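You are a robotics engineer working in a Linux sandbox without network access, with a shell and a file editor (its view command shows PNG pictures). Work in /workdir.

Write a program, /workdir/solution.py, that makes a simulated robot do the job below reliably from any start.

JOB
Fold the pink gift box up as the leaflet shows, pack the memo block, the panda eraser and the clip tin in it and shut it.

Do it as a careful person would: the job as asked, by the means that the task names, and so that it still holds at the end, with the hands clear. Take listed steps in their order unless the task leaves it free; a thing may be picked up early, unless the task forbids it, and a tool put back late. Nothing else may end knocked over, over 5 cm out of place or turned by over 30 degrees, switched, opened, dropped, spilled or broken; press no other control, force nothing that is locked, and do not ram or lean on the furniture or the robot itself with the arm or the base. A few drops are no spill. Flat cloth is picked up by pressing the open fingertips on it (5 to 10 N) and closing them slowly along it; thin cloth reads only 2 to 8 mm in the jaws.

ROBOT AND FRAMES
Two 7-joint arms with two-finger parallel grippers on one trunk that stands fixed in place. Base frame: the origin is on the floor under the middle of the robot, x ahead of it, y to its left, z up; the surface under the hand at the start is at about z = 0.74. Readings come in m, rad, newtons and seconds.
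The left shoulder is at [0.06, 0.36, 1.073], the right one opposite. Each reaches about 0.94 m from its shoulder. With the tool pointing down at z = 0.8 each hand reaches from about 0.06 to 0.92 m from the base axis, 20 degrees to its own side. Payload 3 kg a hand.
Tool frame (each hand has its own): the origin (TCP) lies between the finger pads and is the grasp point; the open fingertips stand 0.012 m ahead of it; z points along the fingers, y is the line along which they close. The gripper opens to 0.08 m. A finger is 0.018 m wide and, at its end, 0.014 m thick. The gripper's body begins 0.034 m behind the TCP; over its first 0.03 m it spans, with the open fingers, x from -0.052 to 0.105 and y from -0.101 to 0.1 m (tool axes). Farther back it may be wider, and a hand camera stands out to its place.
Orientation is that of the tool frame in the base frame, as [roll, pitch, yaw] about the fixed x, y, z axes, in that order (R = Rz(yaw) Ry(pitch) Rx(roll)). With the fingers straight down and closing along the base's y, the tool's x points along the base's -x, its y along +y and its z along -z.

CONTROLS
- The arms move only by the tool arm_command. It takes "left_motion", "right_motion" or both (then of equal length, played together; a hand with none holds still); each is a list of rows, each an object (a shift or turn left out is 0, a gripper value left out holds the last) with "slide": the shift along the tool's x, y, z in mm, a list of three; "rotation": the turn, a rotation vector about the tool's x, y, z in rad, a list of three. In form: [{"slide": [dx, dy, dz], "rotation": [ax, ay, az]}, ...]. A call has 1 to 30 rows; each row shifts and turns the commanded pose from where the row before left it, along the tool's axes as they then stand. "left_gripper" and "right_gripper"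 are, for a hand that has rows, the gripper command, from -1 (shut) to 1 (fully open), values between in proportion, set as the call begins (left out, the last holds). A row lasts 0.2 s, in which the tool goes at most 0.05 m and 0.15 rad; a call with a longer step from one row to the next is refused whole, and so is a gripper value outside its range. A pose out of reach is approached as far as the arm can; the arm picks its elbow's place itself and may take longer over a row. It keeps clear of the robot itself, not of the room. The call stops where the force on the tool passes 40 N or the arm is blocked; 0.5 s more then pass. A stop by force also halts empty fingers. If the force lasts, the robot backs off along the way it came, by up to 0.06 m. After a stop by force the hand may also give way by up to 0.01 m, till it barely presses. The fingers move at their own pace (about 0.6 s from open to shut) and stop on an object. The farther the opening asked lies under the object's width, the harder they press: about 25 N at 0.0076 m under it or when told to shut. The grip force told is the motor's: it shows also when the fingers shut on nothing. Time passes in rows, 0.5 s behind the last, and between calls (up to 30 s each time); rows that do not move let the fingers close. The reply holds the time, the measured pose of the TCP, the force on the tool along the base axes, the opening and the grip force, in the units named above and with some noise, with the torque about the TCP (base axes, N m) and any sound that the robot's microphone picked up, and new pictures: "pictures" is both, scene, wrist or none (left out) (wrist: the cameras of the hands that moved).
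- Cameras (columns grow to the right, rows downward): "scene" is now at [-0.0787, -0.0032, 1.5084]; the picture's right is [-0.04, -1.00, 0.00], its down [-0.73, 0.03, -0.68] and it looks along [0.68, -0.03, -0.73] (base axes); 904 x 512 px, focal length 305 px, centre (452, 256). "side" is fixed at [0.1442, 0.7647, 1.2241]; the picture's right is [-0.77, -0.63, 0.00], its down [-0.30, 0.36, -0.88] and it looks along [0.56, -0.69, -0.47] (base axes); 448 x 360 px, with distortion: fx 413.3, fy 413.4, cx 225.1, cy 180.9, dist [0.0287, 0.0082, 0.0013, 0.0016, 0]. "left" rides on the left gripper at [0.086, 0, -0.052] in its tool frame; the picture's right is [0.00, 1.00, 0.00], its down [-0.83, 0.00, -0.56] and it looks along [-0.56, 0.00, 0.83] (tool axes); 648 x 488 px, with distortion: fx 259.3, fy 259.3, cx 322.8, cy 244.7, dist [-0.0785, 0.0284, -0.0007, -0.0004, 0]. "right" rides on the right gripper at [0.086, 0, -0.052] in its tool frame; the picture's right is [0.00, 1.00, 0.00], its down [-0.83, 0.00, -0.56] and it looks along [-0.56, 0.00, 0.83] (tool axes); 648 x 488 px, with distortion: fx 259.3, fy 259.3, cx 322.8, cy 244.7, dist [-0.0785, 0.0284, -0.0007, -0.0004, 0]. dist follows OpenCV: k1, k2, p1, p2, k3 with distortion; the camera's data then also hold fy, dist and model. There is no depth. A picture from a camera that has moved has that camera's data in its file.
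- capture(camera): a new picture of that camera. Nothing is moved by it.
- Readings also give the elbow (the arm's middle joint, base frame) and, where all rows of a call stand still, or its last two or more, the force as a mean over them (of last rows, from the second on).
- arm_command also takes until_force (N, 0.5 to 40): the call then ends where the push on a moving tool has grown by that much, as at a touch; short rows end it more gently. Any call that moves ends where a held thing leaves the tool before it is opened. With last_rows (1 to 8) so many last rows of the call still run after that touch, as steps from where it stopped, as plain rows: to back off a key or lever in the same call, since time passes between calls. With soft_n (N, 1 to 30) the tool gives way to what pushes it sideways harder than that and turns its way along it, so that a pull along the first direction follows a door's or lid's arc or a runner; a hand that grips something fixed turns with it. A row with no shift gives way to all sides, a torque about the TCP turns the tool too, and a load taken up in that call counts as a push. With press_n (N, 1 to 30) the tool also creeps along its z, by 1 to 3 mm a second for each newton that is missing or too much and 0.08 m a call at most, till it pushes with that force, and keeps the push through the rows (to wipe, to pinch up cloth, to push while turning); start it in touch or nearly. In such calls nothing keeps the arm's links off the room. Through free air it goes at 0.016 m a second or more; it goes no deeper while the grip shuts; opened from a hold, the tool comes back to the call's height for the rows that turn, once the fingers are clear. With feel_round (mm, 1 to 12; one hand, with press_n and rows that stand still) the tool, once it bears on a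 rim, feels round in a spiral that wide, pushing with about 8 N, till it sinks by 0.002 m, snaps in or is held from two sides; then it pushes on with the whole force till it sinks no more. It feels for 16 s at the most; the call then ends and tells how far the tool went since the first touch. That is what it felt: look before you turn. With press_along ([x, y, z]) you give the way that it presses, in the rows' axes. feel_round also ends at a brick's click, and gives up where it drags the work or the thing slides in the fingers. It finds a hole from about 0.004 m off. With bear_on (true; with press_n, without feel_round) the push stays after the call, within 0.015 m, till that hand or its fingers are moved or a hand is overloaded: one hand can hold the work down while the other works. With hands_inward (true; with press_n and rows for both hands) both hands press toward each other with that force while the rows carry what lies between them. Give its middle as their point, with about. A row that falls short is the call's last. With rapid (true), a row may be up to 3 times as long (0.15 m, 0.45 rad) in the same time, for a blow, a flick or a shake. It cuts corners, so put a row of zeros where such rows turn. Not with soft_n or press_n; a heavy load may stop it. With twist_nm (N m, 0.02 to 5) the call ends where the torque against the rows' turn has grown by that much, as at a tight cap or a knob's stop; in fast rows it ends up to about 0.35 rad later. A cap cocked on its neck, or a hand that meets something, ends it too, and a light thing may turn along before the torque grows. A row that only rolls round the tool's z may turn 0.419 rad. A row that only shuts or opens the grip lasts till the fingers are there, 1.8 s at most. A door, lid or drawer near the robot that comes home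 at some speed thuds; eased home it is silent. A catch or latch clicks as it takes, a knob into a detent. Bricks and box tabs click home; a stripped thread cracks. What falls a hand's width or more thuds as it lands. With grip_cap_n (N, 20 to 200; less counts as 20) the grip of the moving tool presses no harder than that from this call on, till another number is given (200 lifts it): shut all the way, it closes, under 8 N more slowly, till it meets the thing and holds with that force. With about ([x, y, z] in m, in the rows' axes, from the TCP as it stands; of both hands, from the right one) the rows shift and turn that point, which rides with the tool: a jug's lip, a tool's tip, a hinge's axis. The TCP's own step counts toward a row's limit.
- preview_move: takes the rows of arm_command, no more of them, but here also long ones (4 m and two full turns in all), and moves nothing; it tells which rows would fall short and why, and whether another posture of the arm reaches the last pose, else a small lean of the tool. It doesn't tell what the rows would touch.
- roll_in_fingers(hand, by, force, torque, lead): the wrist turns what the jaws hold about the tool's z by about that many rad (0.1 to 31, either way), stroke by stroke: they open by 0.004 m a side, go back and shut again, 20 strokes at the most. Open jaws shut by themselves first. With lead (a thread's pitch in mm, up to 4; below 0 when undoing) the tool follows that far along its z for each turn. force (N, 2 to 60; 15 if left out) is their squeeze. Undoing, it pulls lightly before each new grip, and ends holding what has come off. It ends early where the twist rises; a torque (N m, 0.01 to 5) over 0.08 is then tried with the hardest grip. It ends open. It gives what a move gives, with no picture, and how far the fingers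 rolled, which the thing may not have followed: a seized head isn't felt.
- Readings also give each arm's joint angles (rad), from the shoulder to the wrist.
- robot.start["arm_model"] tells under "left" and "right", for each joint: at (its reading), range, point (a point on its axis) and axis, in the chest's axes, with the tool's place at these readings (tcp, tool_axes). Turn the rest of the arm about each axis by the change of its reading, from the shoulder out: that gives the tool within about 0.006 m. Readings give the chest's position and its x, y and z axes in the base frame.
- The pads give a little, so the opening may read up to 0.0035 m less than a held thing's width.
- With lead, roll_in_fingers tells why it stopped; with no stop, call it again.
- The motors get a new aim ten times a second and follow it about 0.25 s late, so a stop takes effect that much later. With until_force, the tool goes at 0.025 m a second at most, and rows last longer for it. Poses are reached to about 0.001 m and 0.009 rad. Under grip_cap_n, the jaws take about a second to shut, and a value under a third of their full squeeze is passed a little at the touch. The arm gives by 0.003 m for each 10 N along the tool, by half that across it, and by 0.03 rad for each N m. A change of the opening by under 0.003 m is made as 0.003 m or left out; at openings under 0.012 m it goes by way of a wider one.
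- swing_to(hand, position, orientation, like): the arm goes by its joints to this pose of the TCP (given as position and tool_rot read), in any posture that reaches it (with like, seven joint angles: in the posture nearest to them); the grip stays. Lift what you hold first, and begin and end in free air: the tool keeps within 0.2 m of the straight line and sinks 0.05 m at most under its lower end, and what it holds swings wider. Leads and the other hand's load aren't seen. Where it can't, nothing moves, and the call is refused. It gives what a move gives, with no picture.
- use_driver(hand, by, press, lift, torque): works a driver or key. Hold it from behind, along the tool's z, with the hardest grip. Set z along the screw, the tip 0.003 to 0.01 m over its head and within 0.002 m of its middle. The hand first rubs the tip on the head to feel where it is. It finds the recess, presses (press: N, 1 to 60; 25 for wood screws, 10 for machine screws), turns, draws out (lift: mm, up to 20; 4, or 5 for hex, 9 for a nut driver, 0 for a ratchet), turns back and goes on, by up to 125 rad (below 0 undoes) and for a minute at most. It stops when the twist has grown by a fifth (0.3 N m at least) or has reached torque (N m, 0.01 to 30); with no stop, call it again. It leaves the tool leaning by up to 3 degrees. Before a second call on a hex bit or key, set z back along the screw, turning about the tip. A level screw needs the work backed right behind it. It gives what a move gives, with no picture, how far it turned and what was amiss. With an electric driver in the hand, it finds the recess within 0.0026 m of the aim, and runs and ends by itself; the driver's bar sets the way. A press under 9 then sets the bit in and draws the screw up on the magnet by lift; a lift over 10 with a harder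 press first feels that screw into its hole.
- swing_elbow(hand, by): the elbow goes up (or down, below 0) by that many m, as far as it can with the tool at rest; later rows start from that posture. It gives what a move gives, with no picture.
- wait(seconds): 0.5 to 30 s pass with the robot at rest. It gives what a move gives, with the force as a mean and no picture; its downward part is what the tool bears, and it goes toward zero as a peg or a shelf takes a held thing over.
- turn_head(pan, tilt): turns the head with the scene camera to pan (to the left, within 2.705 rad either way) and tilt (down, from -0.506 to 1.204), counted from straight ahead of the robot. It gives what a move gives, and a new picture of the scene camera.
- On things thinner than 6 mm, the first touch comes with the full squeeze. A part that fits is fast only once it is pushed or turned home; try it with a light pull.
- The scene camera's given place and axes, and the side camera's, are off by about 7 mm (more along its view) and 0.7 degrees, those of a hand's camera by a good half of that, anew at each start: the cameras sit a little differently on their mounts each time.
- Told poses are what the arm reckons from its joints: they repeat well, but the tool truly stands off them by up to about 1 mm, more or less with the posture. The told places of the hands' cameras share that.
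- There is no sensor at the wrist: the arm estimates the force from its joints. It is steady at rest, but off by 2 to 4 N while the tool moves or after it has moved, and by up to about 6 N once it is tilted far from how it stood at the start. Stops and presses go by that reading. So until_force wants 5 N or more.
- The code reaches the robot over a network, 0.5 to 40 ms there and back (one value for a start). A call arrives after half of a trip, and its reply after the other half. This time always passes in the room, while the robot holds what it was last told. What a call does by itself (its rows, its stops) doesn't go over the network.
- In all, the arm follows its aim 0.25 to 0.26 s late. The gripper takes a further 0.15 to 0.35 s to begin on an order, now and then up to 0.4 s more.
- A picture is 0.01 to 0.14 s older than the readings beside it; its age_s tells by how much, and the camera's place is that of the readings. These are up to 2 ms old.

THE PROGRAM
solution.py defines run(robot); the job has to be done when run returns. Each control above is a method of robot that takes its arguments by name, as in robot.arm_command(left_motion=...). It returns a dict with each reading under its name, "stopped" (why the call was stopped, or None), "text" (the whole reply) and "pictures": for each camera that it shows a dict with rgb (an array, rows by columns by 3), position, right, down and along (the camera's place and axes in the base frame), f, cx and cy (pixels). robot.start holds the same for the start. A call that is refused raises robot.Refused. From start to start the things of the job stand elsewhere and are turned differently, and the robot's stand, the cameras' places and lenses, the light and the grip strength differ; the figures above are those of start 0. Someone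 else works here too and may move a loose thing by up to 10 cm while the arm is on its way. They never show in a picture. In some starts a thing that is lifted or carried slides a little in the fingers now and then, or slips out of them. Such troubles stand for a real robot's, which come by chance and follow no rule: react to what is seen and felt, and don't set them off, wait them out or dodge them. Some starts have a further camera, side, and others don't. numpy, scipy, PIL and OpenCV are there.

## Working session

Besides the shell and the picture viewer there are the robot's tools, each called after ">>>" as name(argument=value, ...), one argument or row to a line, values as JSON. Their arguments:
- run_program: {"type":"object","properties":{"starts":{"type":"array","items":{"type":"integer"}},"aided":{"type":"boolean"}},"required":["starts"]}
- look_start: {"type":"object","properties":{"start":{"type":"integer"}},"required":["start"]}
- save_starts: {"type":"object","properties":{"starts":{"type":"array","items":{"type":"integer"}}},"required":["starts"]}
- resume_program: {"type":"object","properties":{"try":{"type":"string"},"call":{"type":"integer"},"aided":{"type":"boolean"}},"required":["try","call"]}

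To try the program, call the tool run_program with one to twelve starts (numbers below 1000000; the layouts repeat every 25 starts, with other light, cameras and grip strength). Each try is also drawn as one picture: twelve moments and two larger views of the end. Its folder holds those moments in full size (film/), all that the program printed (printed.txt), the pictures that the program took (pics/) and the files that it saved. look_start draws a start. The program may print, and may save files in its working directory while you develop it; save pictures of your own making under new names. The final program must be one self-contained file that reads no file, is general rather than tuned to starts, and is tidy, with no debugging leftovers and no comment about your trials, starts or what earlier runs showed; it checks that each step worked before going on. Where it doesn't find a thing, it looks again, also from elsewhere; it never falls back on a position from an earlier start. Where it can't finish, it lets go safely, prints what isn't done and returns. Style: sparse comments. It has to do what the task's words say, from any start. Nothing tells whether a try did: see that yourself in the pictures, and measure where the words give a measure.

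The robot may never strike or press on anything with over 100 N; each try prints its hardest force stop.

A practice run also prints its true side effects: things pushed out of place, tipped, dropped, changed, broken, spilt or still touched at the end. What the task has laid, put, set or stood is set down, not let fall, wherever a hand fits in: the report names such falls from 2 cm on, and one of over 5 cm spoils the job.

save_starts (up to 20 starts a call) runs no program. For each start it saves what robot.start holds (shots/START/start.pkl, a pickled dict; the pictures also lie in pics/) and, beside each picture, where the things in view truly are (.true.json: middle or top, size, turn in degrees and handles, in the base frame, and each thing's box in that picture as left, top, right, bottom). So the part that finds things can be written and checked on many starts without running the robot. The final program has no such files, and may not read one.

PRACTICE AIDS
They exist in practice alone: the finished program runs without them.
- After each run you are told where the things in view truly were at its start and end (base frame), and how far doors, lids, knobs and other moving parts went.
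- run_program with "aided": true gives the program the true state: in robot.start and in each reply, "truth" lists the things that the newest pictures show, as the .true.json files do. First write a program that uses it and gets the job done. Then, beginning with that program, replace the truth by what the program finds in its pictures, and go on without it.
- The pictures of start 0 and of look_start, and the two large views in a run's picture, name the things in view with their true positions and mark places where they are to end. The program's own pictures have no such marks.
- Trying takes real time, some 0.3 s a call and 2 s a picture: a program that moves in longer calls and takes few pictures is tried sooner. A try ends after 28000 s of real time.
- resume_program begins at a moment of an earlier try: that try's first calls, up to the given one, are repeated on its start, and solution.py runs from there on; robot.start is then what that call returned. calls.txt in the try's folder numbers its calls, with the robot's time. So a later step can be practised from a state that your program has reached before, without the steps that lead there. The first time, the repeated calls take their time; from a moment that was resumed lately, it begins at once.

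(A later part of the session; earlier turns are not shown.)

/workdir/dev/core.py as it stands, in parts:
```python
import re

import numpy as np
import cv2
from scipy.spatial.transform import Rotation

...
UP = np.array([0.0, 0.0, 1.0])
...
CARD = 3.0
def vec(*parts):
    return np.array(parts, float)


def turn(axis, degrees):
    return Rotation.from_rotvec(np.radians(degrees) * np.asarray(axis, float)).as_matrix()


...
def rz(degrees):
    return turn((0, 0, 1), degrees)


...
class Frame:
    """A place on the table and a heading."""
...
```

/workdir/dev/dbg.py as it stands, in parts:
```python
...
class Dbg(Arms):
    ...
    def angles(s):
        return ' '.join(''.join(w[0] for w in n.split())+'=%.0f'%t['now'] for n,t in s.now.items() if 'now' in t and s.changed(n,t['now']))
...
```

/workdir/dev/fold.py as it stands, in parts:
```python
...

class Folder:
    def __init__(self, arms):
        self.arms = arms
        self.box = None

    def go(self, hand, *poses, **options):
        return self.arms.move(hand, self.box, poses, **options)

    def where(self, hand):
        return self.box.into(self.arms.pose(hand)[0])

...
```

View /workdir/pics/a.png

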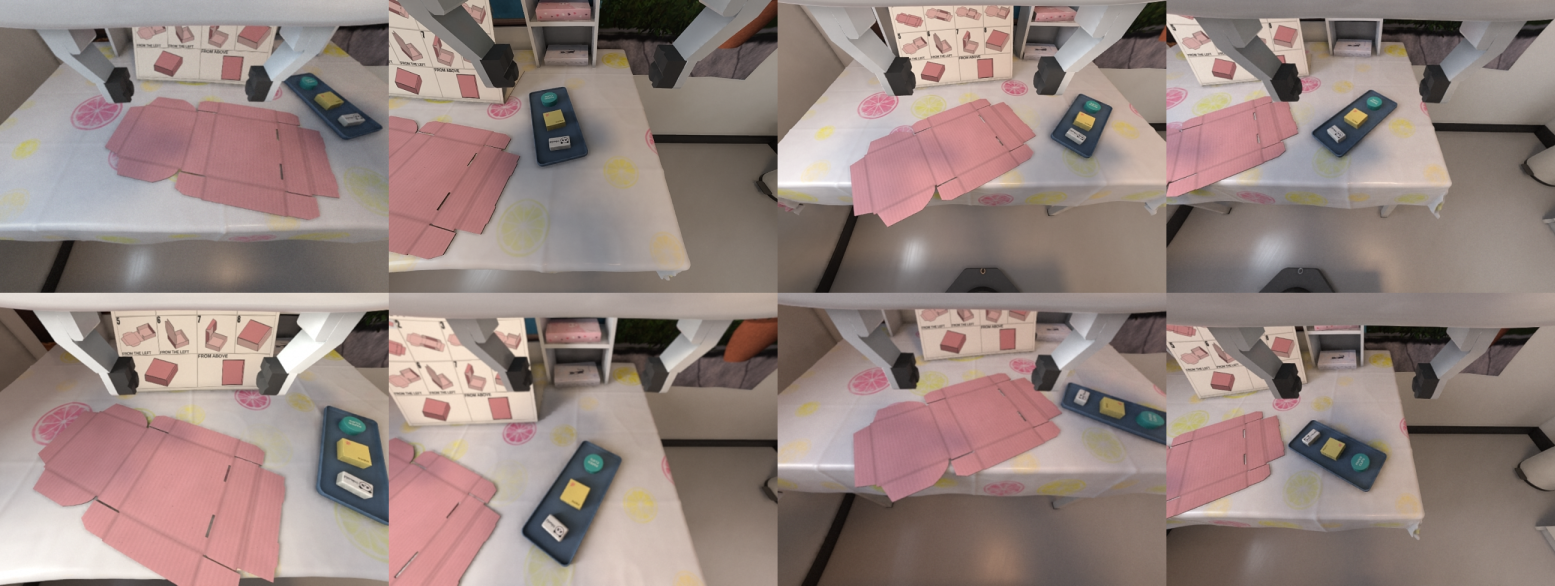

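```bash
cd /workdir && cat > dev/shape.py <<'E'


# The blank, in the box's frame: u away from the robot, v toward the lid, origin under the base's middle.
SIDE, END, WALL = 91.5, 81.6, 49.0      # the base's half sizes and the walls' height
EAR, ROLL, FRONT = 78.2, 6.8, 102.0     # the ears' creases; the wall top; front wall to inner wall's edge
LID, FLAP, WING, LID_SIDE = 153.0, 40.4, 38.0, 87.0
TABLE = 740.0
U, V = vec(1, 0, 0), vec(0, 1, 0)
SIDES = {1: "far", -1: "near"}
ENDS = {1: "back", -1: "front"}


def both_halves(*half):
    return list(half) + [(-u, v) for u, v in reversed(half)]


def panels():
    """Each panel's parent, a point of its crease, the way out from the crease, and its outline."""
    rim, top = END + WALL, END + WALL + LID
    found = {
        "base": (None, None, None, both_halves((SIDE, -END), (SIDE, END))),
        "front": ("base", -END * V, -V, both_halves((SIDE, -rim), (SIDE, -END))),
        "top": ("front", -rim * V, -V, both_halves((88, -rim - ROLL), (88, -rim))),
        "inner": ("top", -(rim + ROLL) * V, -V, both_halves((84, -END - FRONT), (84, -rim - ROLL))),
        "back": ("base", END * V, V, both_halves((SIDE, END), (SIDE, rim))),
        "lid": ("back", rim * V, V, both_halves((LID_SIDE, rim), (LID_SIDE, top))),
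        "flap": ("lid", top * V, V, both_halves((80, top), (68, top + FLAP))),
    }
    for s, side in SIDES.items():
        found[side] = ("base", s * SIDE * U, s * U,
                       [(s * u, v) for u, v in ((SIDE, -EAR), (SIDE + WALL, -EAR), (SIDE + WALL, EAR), (SIDE, EAR))])
        found[side + " wing"] = ("lid", s * LID_SIDE * U, s * U, [(s * u, v) for u, v in (
            (87, 139), (100, 145), (112, 157), (121, 171), (125, 183), (125, 267), (87, 281))])
        for e, end in ENDS.items():
            found[f"{side} {end} ear"] = (side, e * EAR * V, e * V, [(s * u, e * v) for u, v in (
                (94, EAR), (140, EAR), (138, 126), (130, 135), (94, 135))])
    return found


PANELS = panels()


def folded(angles):
    """Each panel's rotation and shift in the box's frame."""
    places = {"base": (np.eye(3), np.zeros(3))}
    for name, (parent, point, out, _) in PANELS.items():
        if parent:
            pivot = point + UP * CARD / 2
            rot = turn(np.cross(out, UP), angles.get(name, 0))
            places[name] = places[parent][0] @ rot, places[parent][0] @ (pivot - rot @ pivot) + places[parent][1]
    return places


def edge_points(spacing=5.0):
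    """Points along every panel's edges, with the way along the edge and out of the panel."""
    names, points, along, outward = [], [], [], []
    for name, (_, _, _, outline) in PANELS.items():
        corners = np.c_[vec(*outline), np.zeros(len(outline))]
        for start, end in zip(corners, np.roll(corners, -1, 0)):
            length = np.linalg.norm(end - start)
            way = (end - start) / length
            out = np.cross(way, UP) * np.sign(np.cross(way, UP) @ (start - corners.mean(0)))
            for s in np.arange(length % spacing / 2 + spacing / 2, length - 2, spacing):
                names.append(name), points.append(start + way * s), along.append(way), outward.append(out)
    return np.array(names), np.array(points), np.array(along), np.array(outward)


EDGE_NAMES, EDGE_POINTS, EDGE_WAYS, EDGE_OUTS = edge_points()


def placed(box, angles, names, points):
    """Points of the flat blank, folded and put in the room."""
    out = np.empty_like(points)
    for name, (rot, shift) in folded(angles).items():
        own = names == name
        out[own] = points[own] @ rot.T + shift
    return box.origin + out @ box.axes.T
E
cat > dev/see.py <<'E'


def sample(image, pixels):
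    flat = pixels.reshape(-1, 2)
    return map_coordinates(image, [flat[:, 1], flat[:, 0]], order=1, mode="nearest").reshape(pixels.shape[:-1])


class View:
    """A picture with its camera. A mount is the camera's error: a shift (mm) and a turn (degrees) in its axes."""

    def __init__(self, camera, picture, mount):
        self.camera, self.picture, self.mount = camera, picture, mount
        self.rgb = cv2.GaussianBlur(picture["rgb"].astype(np.float32), (0, 0), 0.7) + 4
        self.size = vec(*self.rgb.shape[1::-1])
        red, green, blue = np.moveaxis(self.rgb, 2, 0)
        grey = (green > np.median(green)) & (red < 1.25 * green) & (blue > 0.7 * green)
        self.white = np.median(self.rgb[grey] / green[grey, None], axis=0) if grey.any() else np.ones(3)
        self.redness = red / self.white[0] - green
        self.pink = np.log(red / self.white[0] / green) > 0.15

    def pose(self, mount=None):
        mount = self.mount if mount is None else mount
        axes = np.array([self.picture[key] for key in ("right", "down", "along")], float).T
        return 1000 * vec(*self.picture["position"]) + axes @ mount[:3], axes @ turn(mount[3:], 1)

    def project(self, points, mount=None):
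        position, axes = self.pose(mount)
        local = (points - position) @ axes
        x, y = np.clip(local[..., :2] / np.maximum(local[..., 2:], 1), -3, 3).T
        k1, k2, p1, p2, k3 = self.picture.get("dist", np.zeros(5))
        r2 = x * x + y * y
        radial = 1 + r2 * (k1 + r2 * (k2 + r2 * k3))
        x, y = (x * radial + 2 * p1 * x * y + p2 * (r2 + 2 * x * x), y * radial + p1 * (r2 + 2 * y * y) + 2 * p2 * x * y)
        f = self.picture["f"]
        return np.array([f * x + self.picture["cx"] - 0.5, self.picture.get("fy", f) * y + self.picture["cy"] - 0.5]).T

    def inside(self, pixels, margin=0):
        return ((pixels >= margin) & (pixels <= self.size - 1 - margin)).all(-1)

    def plan(self, image, xs, ys, z):
        """The image laid out on a level plane (rows along x), and where the camera sees that plane."""
        grid = np.stack([*np.meshgrid(xs, ys, indexing="ij"), np.full((len(xs), len(ys)), z)], -1)
        pixels = self.project(grid).astype(np.float32)
        flat = cv2.remap(image.astype(np.float32), pixels[..., 0], pixels[..., 1], cv2.INTER_LINEAR)
        return flat, self.inside(pixels)

    def silhouette(self, box, angles):
        mask = np.zeros(self.pink.shape, np.uint8)
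        for name, (rot, shift) in folded(angles).items():
            outline = vec(*PANELS[name][3])
            rim = np.vstack([np.linspace(a, b, 5) for a, b in zip(outline, np.roll(outline, -1, 0))])
            faces = np.vstack([np.c_[rim, np.full(len(rim), z)] for z in (0, CARD)])
            pixels = self.project(box.origin + (faces @ rot.T + shift) @ box.axes.T)
            cv2.fillConvexPoly(mask, cv2.convexHull(np.round(8 * pixels).astype(np.int32)), 1, shift=3)
        return mask

    def outline(self, box, angles, reach):
        """Pairs points on the model's silhouette with the nearest edge from pink to not pink."""
        def seen(points):
            return self.project(placed(box, angles, EDGE_NAMES, points))

        low, high = seen(EDGE_POINTS), seen(EDGE_POINTS + CARD * UP)
        normal = (seen(EDGE_POINTS + EDGE_WAYS) - low) @ vec((0, 1), (-1, 0))
        normal /= np.linalg.norm(normal, axis=1, keepdims=True) + 1e-9
        normal *= np.sign(np.sum(normal * (low - seen(EDGE_POINTS - 5 * EDGE_OUTS)), 1, keepdims=True))
        upper = np.sum(normal * (high - low), 1) > 0
        points, pixels = EDGE_POINTS + CARD * UP * upper[:, None], np.where(upper[:, None], high, low)
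        mask = self.silhouette(box, angles)
        free = np.all([sample(mask, pixels + normal * k) == 0 for k in (2.5, 4, 6)], 0)
        keep = np.flatnonzero(free & (sample(mask, pixels - normal * 3) > 0) & self.inside(pixels, 6))
        steps = np.arange(-reach - 3, reach + 3.1, 0.5)
        lines = pixels[keep, None] + normal[keep, None] * steps[:, None]
        redness, pink = sample(self.redness, lines), sample(self.pink.astype(np.float32), lines)
        fall = redness[:, 4:-8] - redness[:, 8:-4]
        fall = fall * (pink[:, :-12] > 0.5) * (pink[:, 12:] < 0.5)
        best = np.argmax(fall * (1 - 0.4 * np.abs(steps[6:-6]) / reach), 1)
        near = np.abs(np.arange(fall.shape[1]) - best[:, None]) <= 3
        weight = np.maximum(fall - 0.5 * fall[np.arange(len(best)), best][:, None], 0) * near
        offset = (weight * steps[6:-6]).sum(1) / (weight.sum(1) + 1e-9)
        found = fall.max(1, initial=0) > 6
        use = keep[found]
        return EDGE_NAMES[use], points[use], normal[use], pixels[use] + normal[use] * offset[found, None], len(keep)


class Fit:
    """The box's place, and the angles and mounts left free, that lay its outline on the pictures."""

    def __init__(self, views, box, angles, loose=None, calibrate=(), reaches=(14, 8, 4, 3)):
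        loose = loose or {}
        mounts = {view.camera: view.mount for view in views if view.camera in calibrate}
        start = np.r_[box.origin[:2], box.yaw, [angles.get(name, 0) for name in loose], *mounts.values()]
        spread = np.r_[60, 60, 20, list(loose.values()), [4, 4, 4, 0.5, 0.5, 0.5] * len(mounts)]

        def unpack(x):
            own = x[3 + len(loose):].reshape(-1, 6)
            return Frame(x[0], x[1], TABLE, x[2]), {**angles, **dict(zip(loose, x[3:]))}, dict(zip(mounts, own))

        def misses(x):
            frame, bends, own = unpack(x)
            return np.concatenate([
                np.sum(normal * (view.project(placed(frame, bends, names, points), own.get(view.camera)) - goal), 1)
                for view, (names, points, normal, goal, _) in zip(views, pairs)])

        x = start.copy()
        for reach in reaches:
            self.box, self.angles, self.mounts = unpack(x)
            pairs = [view.moved(self.mounts).outline(self.box, self.angles, reach) for view in views]
            miss = misses(x)
            slopes = np.array([(misses(x + 0.05 * e) - miss) / 0.05 for e in np.eye(len(x))]).T
            change = np.zeros(len(x))
            for scale in (reach / 2, reach / 3, reach / 4, reach / 5):
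                weight = 1 / (1 + ((miss + slopes @ change) / scale) ** 2) ** 2
                stiffness = slopes.T * weight @ slopes + np.diag(spread ** -2.0)
                change = np.linalg.solve(stiffness, (start - x) / spread ** 2 - slopes.T * weight @ miss)
            x += change
        self.box, self.angles, self.mounts = unpack(x)
        self.pairs, self.miss = pairs, misses(x)
        self.doubt = np.sqrt(np.diag(np.linalg.inv(stiffness)))
        self.matched = np.sum(np.abs(self.miss) < 1.5)
        self.share = self.matched / max(1, sum(pair[4] for pair in pairs))


def search_blank(views):
    """The flat blank's rough place, from the pink that the views show on the table."""
    cell, half = 5.0, 76
    xs, ys = np.arange(0, 1250, cell), np.arange(-750, 950, cell)
    plans = [view.plan(view.pink, xs, ys, TABLE + CARD) for view in views]
    pink = np.max([flat * seen for flat, seen in plans], 0)
    evidence = ((2 * pink - 1) * np.any([seen for _, seen in plans], 0)).astype(np.float32)
    best = (0, None)
    for yaw in range(-75, 76, 3):
        mask = np.zeros((2 * half + 1, 2 * half + 1), np.uint8)
        for *_, outline in PANELS.values():
            cv2.fillConvexPoly(mask, np.round((vec(*outline) @ rz(yaw)[:2, :2].T)[:, ::-1] / cell + half).astype(np.int32), 1)
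        pattern = 2 * mask.astype(np.float32) - cv2.dilate(mask, np.ones((11, 11), np.uint8))
        _, score, _, (j, i) = cv2.minMaxLoc(cv2.matchTemplate(evidence, pattern / np.abs(pattern).sum(), cv2.TM_CCORR))
        best = max(best, (score, Frame(xs[i + half], ys[j + half], TABLE, yaw)), key=lambda found: found[0])
    return best
E
python - <<'E'
s=open('/workdir/dev/see.py').read()
s=s.replace('''    def pose(self, mount=None):''','''    def moved(self, mounts):
        other = copy.copy(self)
        other.mount = mounts.get(self.camera, self.mount)
        return other

    def pose(self, mount=None):''')
open('/workdir/dev/see.py','w').write(s)
s=open('/workdir/dev/core.py').read()
s=s.replace("import re\n","import copy\nimport re\n").replace("from scipy.spatial","from scipy.ndimage import map_coordinates\nfrom scipy.spatial")
open('/workdir/dev/core.py','w').write(s)
s=open('/workdir/dev/fold.py').read()
s='\n\n'+s[s.index('class Folder'):]
open('/workdir/dev/fold.py','w').write(s)
E
cat > dev/lib.py <<'E'
import pickle,json,glob,time
for f in ('core','shape','see'): exec(open(f'/workdir/dev/{f}.py').read())
np.set_printoptions(precision=2,suppress=True,linewidth=200)
def shot(n):
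    s=pickle.load(open(f'/workdir/shots/{n}/start.pkl','rb')); T={}
    for f in glob.glob(f'/workdir/shots/{n}/pics/*.true.json'): T.update({t['name']:t for t in json.load(open(f))['things']})
    return s,T
def draw(view,fit,k=0,sc=1):
    im=cv2.resize(view.picture['rgb'][...,::-1].copy(),None,fx=sc,fy=sc,interpolation=cv2.INTER_CUBIC)
    v=view.moved(fit.mounts); m=v.silhouette(fit.box,fit.angles)
    cs,_=cv2.findContours(cv2.resize(m,None,fx=sc,fy=sc,interpolation=cv2.INTER_NEAREST),cv2.RETR_LIST,cv2.CHAIN_APPROX_NONE); cv2.drawContours(im,cs,-1,(255,0,0),1)
    o=sum(len(p[0]) for p in fit.pairs[:k])
    for g,e in zip(fit.pairs[k][3],fit.miss[o:]): cv2.circle(im,tuple(np.round((g+.5)*sc-.5).astype(int).tolist()),1,(0,255,0) if abs(e)<1.5 else (0,0,255),-1)
    return cv2.rotate(im,cv2.ROTATE_180)
E
cat > dev/t1.py <<'E'
exec(open('/workdir/dev/lib.py').read())
acc=0;cnt=0; res={}
for n in range(25):
    s,T=shot(n); t0=time.time()
    V_={c:View(c,p,np.zeros(6)) for c,p in s['pictures'].items()}
    score,box=search_blank([V_[c] for c in('scene','left','right')]); t1=time.time()
    f=Fit([V_['left']],box,{},calibrate=('left',)); b=T['pink gift box']; c=np.array(b['centre'])*1000
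    print(n,'%.2f'%score,(box.origin-c)[:2],box.yaw-b['yaw'],'|',(f.box.origin-c)[:2],'%.1f'%(f.box.yaw-b['yaw']),f.mounts['left'],f.matched,'%.2f rms %.2f'%(f.share,np.sqrt(np.mean(np.minimum(f.miss**2,2)))),'%.1fs %.1fs'%(t1-t0,time.time()-t1))
    v=V_['left'].moved(f.mounts)
    us,vs=np.arange(-150,150,.5),np.arange(-195,335,.5)
    g=np.stack([*np.meshgrid(us,vs,indexing='ij'),np.full((len(us),len(vs)),2.)],-1)
    px=v.project(f.box.origin+g@f.box.axes.T).astype(np.float32); ins=v.inside(px)[...,None]
    acc=acc+cv2.remap(v.picture['rgb'].astype(np.float32),px[...,0],px[...,1],cv2.INTER_CUBIC)*ins; cnt=cnt+ins
im=np.clip(acc/cnt*1.1,0,255).astype(np.uint8)[...,::-1].copy(); im=cv2.resize(im,None,fx=1.5,fy=1.5,interpolation=cv2.INTER_CUBIC)
for *_,o in PANELS.values():
    p=(vec(*o)-(-150,-195))[:,::-1]*3+.25; cv2.polylines(im,[np.round(p*8).astype(np.int32)],True,(255,0,0),1,cv2.LINE_AA,3)
cv2.imwrite('pics/a.png',im)
E
python dev/t1.py
```

```text
0 0.93 [-1. -1.] 1.0 | [ 5.94 -2.23] 0.6 [ 0.    3.2  -4.76 -0.32 -0.72 -0.49] 243 0.82 rms 0.75 0.2s 0.1s
1 0.85 [3. 3.] -1.0 | [ 0.92 -8.22] 0.8 [ 0.05 -0.38  0.57 -0.27 -0.39 -0.27] 241 0.81 rms 0.85 0.2s 0.1s
2 0.93 [-1. -8.] 0.0 | [ 3.68 -1.05] 0.1 [-0.03  0.94 -1.42 -0.49 -0.21 -0.14] 238 0.80 rms 0.78 0.2s 0.1s
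3 0.92 [  5. -13.] 2.0 | [ 9.42 -2.12] 1.2 [-0.05  1.36 -2.04 -0.68 -0.18 -0.12] 247 0.84 rms 0.71 0.2s 0.1s
4 0.84 [6. 2.] 1.0 | [-2.99 -9.64] 0.1 [ 0.06 -1.9   2.87  0.24 -0.31 -0.21] 238 0.80 rms 0.82 0.2s 0.1s
5 0.93 [ 6. -5.] -1.0 | [ 5.78 -4.16] 0.6 [-0.   -3.51  5.16 -0.56 -0.24 -0.16] 239 0.81 rms 0.79 0.2s 0.1s
6 0.85 [ -4. -16.] 1.0 | [-2.33 -4.55] 0.6 [-0.06 -2.6   3.81 -0.03 -0.39 -0.26] 125 0.68 rms 0.88 0.2s 0.1s
7 0.91 [ 1. -5.] -1.0 | [ 2.32 -4.98] 0.3 [-0.01 -2.3   3.37  0.07 -0.85 -0.57] 228 0.77 rms 0.84 0.2s 0.1s
8 0.80 [-1. -3.] 1.0 | [ 0.59 -3.6 ] 0.9 [ 0.01 -8.94 13.12 -0.31 -0.07 -0.05] 241 0.81 rms 0.75 0.2s 0.1s
9 0.89 [-2. -2.] 2.0 | [ 9.85 -2.78] 0.4 [ 0.02  2.74 -4.13 -0.59 -0.54 -0.37] 243 0.82 rms 0.81 0.2s 0.1s
10 0.89 [ 12. -23.] -2.0 | [ 5.87 -5.9 ] -0.1 [-0.08  1.1  -1.57 -0.65 -0.5  -0.33] 163 0.72 rms 0.76 0.2s 0.1s
11 0.88 [ 3. -3.] 2.0 | [-5.31 -5.53] 0.5 [ 0.01  1.05 -1.47  0.36 -0.53 -0.37] 173 0.62 rms 0.91 0.2s 0.1s
12 0.76 [-29.  -4.] 0.0 | [ 3.26 -8.6 ] 0.9 [ 0.02 -1.02  1.25 -0.33 -0.06 -0.04] 228 0.76 rms 0.79 0.2s 0.1s
13 0.89 [-5. -4.] 1.0 | [-6.01 -8.38] 0.6 [ 0.02 -1.44  2.13 -0.17 -0.19 -0.13] 238 0.81 rms 0.74 0.2s 0.1s
14 0.92 [-2. -3.] 0.0 | [ 4.71 -5.06] 1.0 [ 0.01 -0.47  0.64 -0.31 -0.55 -0.37] 253 0.86 rms 0.79 0.2s 0.1s
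15 0.93 [2. 5.] 1.0 | [ 1.38 -1.39] -0.0 [ 0.03 -0.71  1.04 -0.08 -0.45 -0.31] 167 0.78 rms 0.89 0.2s 0.1s
16 0.88 [  0. -10.] 0.0 | [ 7.85 -4.63] 0.6 [-0.02  0.66 -1.03 -0.77 -0.29 -0.2 ] 245 0.83 rms 0.77 0.2s 0.1s
17 0.90 [-3.  1.] 1.0 | [ 1.4  -5.64] -0.4 [ 0.03 -0.54  0.76 -0.27 -0.77 -0.52] 206 0.80 rms 0.79 0.2s 0.1s
18 0.82 [  8. -13.] -2.0 | [ 1.3 -9.9] 0.2 [-0.01 -1.23  1.86  0.01 -0.5  -0.34] 214 0.72 rms 0.85 0.2s 0.1s
19 0.75 [5. 4.] 1.0 | [-4.02  1.2 ] 0.4 [ 0.02 -4.52  6.7  -0.05 -0.38 -0.26] 232 0.78 rms 0.68 0.2s 0.1s
20 0.83 [-13.  -4.] 0.0 | [ 1.75 -1.77] -0.0 [-0.01 -0.66  0.86 -0.28 -0.06 -0.04] 240 0.81 rms 0.72 0.2s 0.1s
21 0.79 [-5. -5.] 1.0 | [-4.67 -4.63] 0.7 [ 0.   -6.    8.81 -0.11 -0.52 -0.36] 233 0.80 rms 0.72 0.2s 0.1s
22 0.92 [ 1. -4.] 2.0 | [-1.33 -4.29] -0.6 [-0.   -1.8   2.66 -0.58 -0.54 -0.37] 160 0.79 rms 0.86 0.2s 0.1s
23 0.91 [-9. -5.] -1.0 | [ 7.04 -5.3 ] 0.3 [ 0.   -0.91  1.22 -0.54 -0.62 -0.42] 253 0.85 rms 0.78 0.2s 0.1s
24 0.89 [-2.  4.] 1.0 | [ 4.47 -7.74] 0.3 [ 0.05  2.55 -3.79  0.02 -0.57 -0.39] 221 0.76 rms 0.87 0.2s 0.1s
```

View /workdir/pics/a.png

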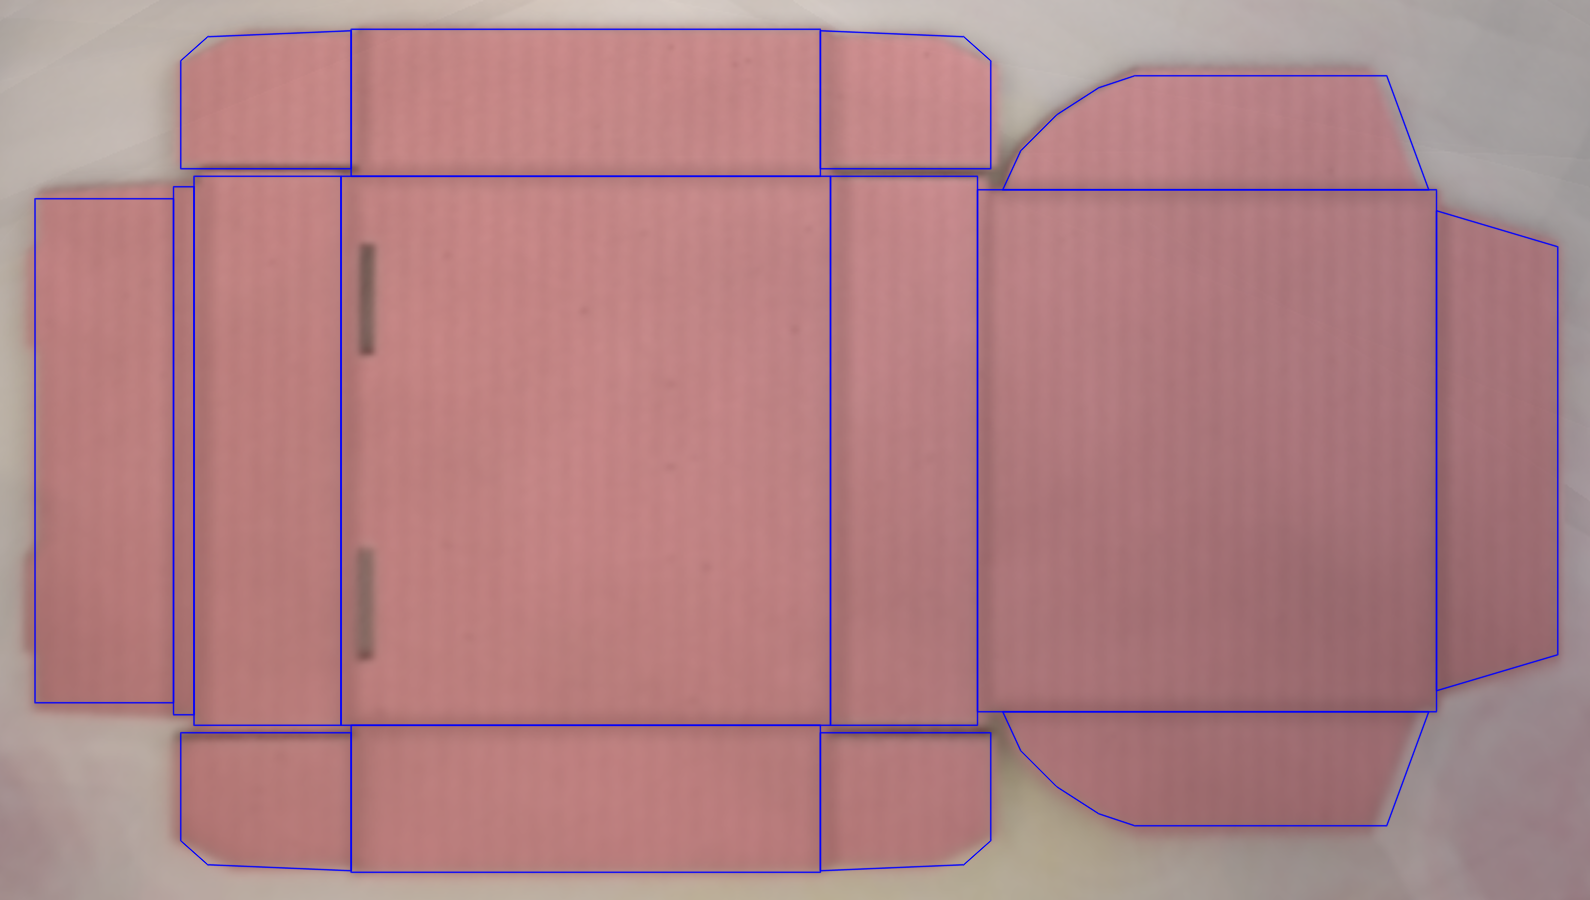

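```bash
cd /workdir; ls; wc -l dev/*.py; cat dev/core.py
```

```text
dev
pics
runs
shots
solution.py
start0
   25 dev/base0.py
   65 dev/base1.py
  159 dev/core.py
   46 dev/dbg.py
  241 dev/fold.py
   48 dev/kin.py
   14 dev/lib.py
   15 dev/m.py
   21 dev/maps.py
    9 dev/p.py
   44 dev/p_full.py
  143 dev/see.py
   77 dev/shape.py
   17 dev/t1.py
  924 total
import copy
import re

import numpy as np
import cv2
from scipy.ndimage import map_coordinates
from scipy.spatial.transform import Rotation

HANDS = ("left", "right")
UP = np.array([0.0, 0.0, 1.0])
TIP = 11.7                      # fingertips ahead of the TCP; all lengths are in mm
FINGER = (8.7, 13.5)            # a fingertip's half width and its thickness
CARD = 3.0


def vec(*parts):
    return np.array(parts, float)


def turn(axis, degrees):
    return Rotation.from_rotvec(np.radians(degrees) * np.asarray(axis, float)).as_matrix()


def rx(degrees):
    return turn((1, 0, 0), degrees)


def ry(degrees):
    return turn((0, 1, 0), degrees)


def rz(degrees):
    return turn((0, 0, 1), degrees)


def sind(degrees):
    return np.sin(np.radians(degrees))


def cosd(degrees):
    return np.cos(np.radians(degrees))


ALONG = np.diag([-1.0, 1.0, -1.0])      # fingers down, closing along y
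ACROSS = {"left": rz(-90) @ ALONG, "right": rz(90) @ ALONG}     # closing along x, camera outward


def jaws(opening):
    return float(np.clip(opening / 40 - 1, -1, 1))


class Failed(Exception):
    pass


class Frame:
    """A place on the table and a heading."""

    def __init__(self, x, y, z, yaw):
        self.origin, self.yaw, self.axes = vec(x, y, z), yaw, rz(yaw)

    def out(self, point):
        return self.origin + self.axes @ np.asarray(point, float)

    def into(self, point):
        return self.axes.T @ (np.asarray(point, float) - self.origin)


WORLD = Frame(0, 0, 0, 0)


class Arms:
    """Moves the hands through poses given in a frame."""

    def __init__(self, robot):
        self.robot = robot
        self.reply = robot.start
        self.aim = {hand: self.pose(hand) for hand in HANDS}
        self.bearing = set()

    def pose(self, hand):
        rot = Rotation.from_euler("xyz", self.reply[hand + "_tool_rot"]).as_matrix()
        return 1000 * vec(*self.reply[hand + "_position"]), rot

    def force(self, hand):
        return vec(*self.reply[hand + "_force"])

    def opening(self, hand):
        return 1000 * self.reply[hand + "_gripper_width"]

    def call(self, **arguments):
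        self.reply = self.robot.arm_command(**arguments)
        return self.reply

    def wait(self, seconds):
        self.reply = self.robot.wait(seconds=seconds)

    def path(self, hand, frame, poses, step):
        """Cuts the way through the poses into pieces that fit in a row each."""
        start, rot = self.aim[hand]
        path = []
        for point, axes in poses:
            end, goal = frame.out(point), frame.axes @ axes
            twist = Rotation.from_matrix(rot.T @ goal).as_rotvec()
            count = int(np.ceil(max(1, np.linalg.norm(end - start) / step, np.linalg.norm(twist) / 0.12)))
            path += [(start + (end - start) * s, rot @ Rotation.from_rotvec(twist * s).as_matrix())
                     for s in np.linspace(0, 1, count + 1)[1:]]
            start, rot = end, goal
        return path

    def rows(self, hand, path):
        rows = []
        for end, goal in path:
            start, rot = self.aim[hand]
            rows.append({"slide": (rot.T @ (end - start)).tolist(),
                         "rotation": Rotation.from_matrix(rot.T @ goal).as_rotvec().tolist()})
            self.aim[hand] = end, goal
        return rows

    def move(self, hand, frame, poses, step=35, opening=None, carrying=False, **options):
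        """Returns whether the hand ran through all poses without a stop."""
        self.let_up(hand)
        path = self.path(hand, frame, poses, step)
        if opening is not None:
            options[hand + "_gripper"] = jaws(opening)
        while path:
            reply = self.call(**{hand + "_motion": self.rows(hand, path[:30])}, **options)
            why = reply["stopped"] or ""
            if why or any(word in reply["text"] for word in SHORT):
                self.settle(hand)
                if carrying or "held thing" not in why:
                    return False
                row = int(re.search(r"stopped in row (\d+)", reply["text"]).group(1))
                path = self.path(hand, WORLD, path[min(row, len(path)) - 1:], step * 1.5)
            else:
                path = path[30:]
        return True

    def settle(self, hand):
        self.aim[hand] = self.pose(hand)

    def grip(self, hand, opening, **options):
        self.call(**{hand + "_motion": [{}] * 4, hand + "_gripper": jaws(opening)}, **options)

    def bear_on(self, hand, newtons):
        down = self.aim[hand][1].T @ -UP
        self.call(**{hand + "_motion": [{}] * 8}, press_n=newtons, bear_on=True, press_along=down.tolist())
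        self.settle(hand)
        self.bearing.add(hand)

    def let_up(self, hand):
        """Ends a lasting press. Its depth is part of the robot's aim, so the aim is taken anew."""
        if hand in self.bearing:
            self.bearing.discard(hand)
            self.call(**{hand + "_motion": [{"slide": (self.aim[hand][1].T @ UP * 25).tolist()}, {}]})
            self.settle(hand)


SHORT = ("out of reach", "leant on", "as much as was asked")
```

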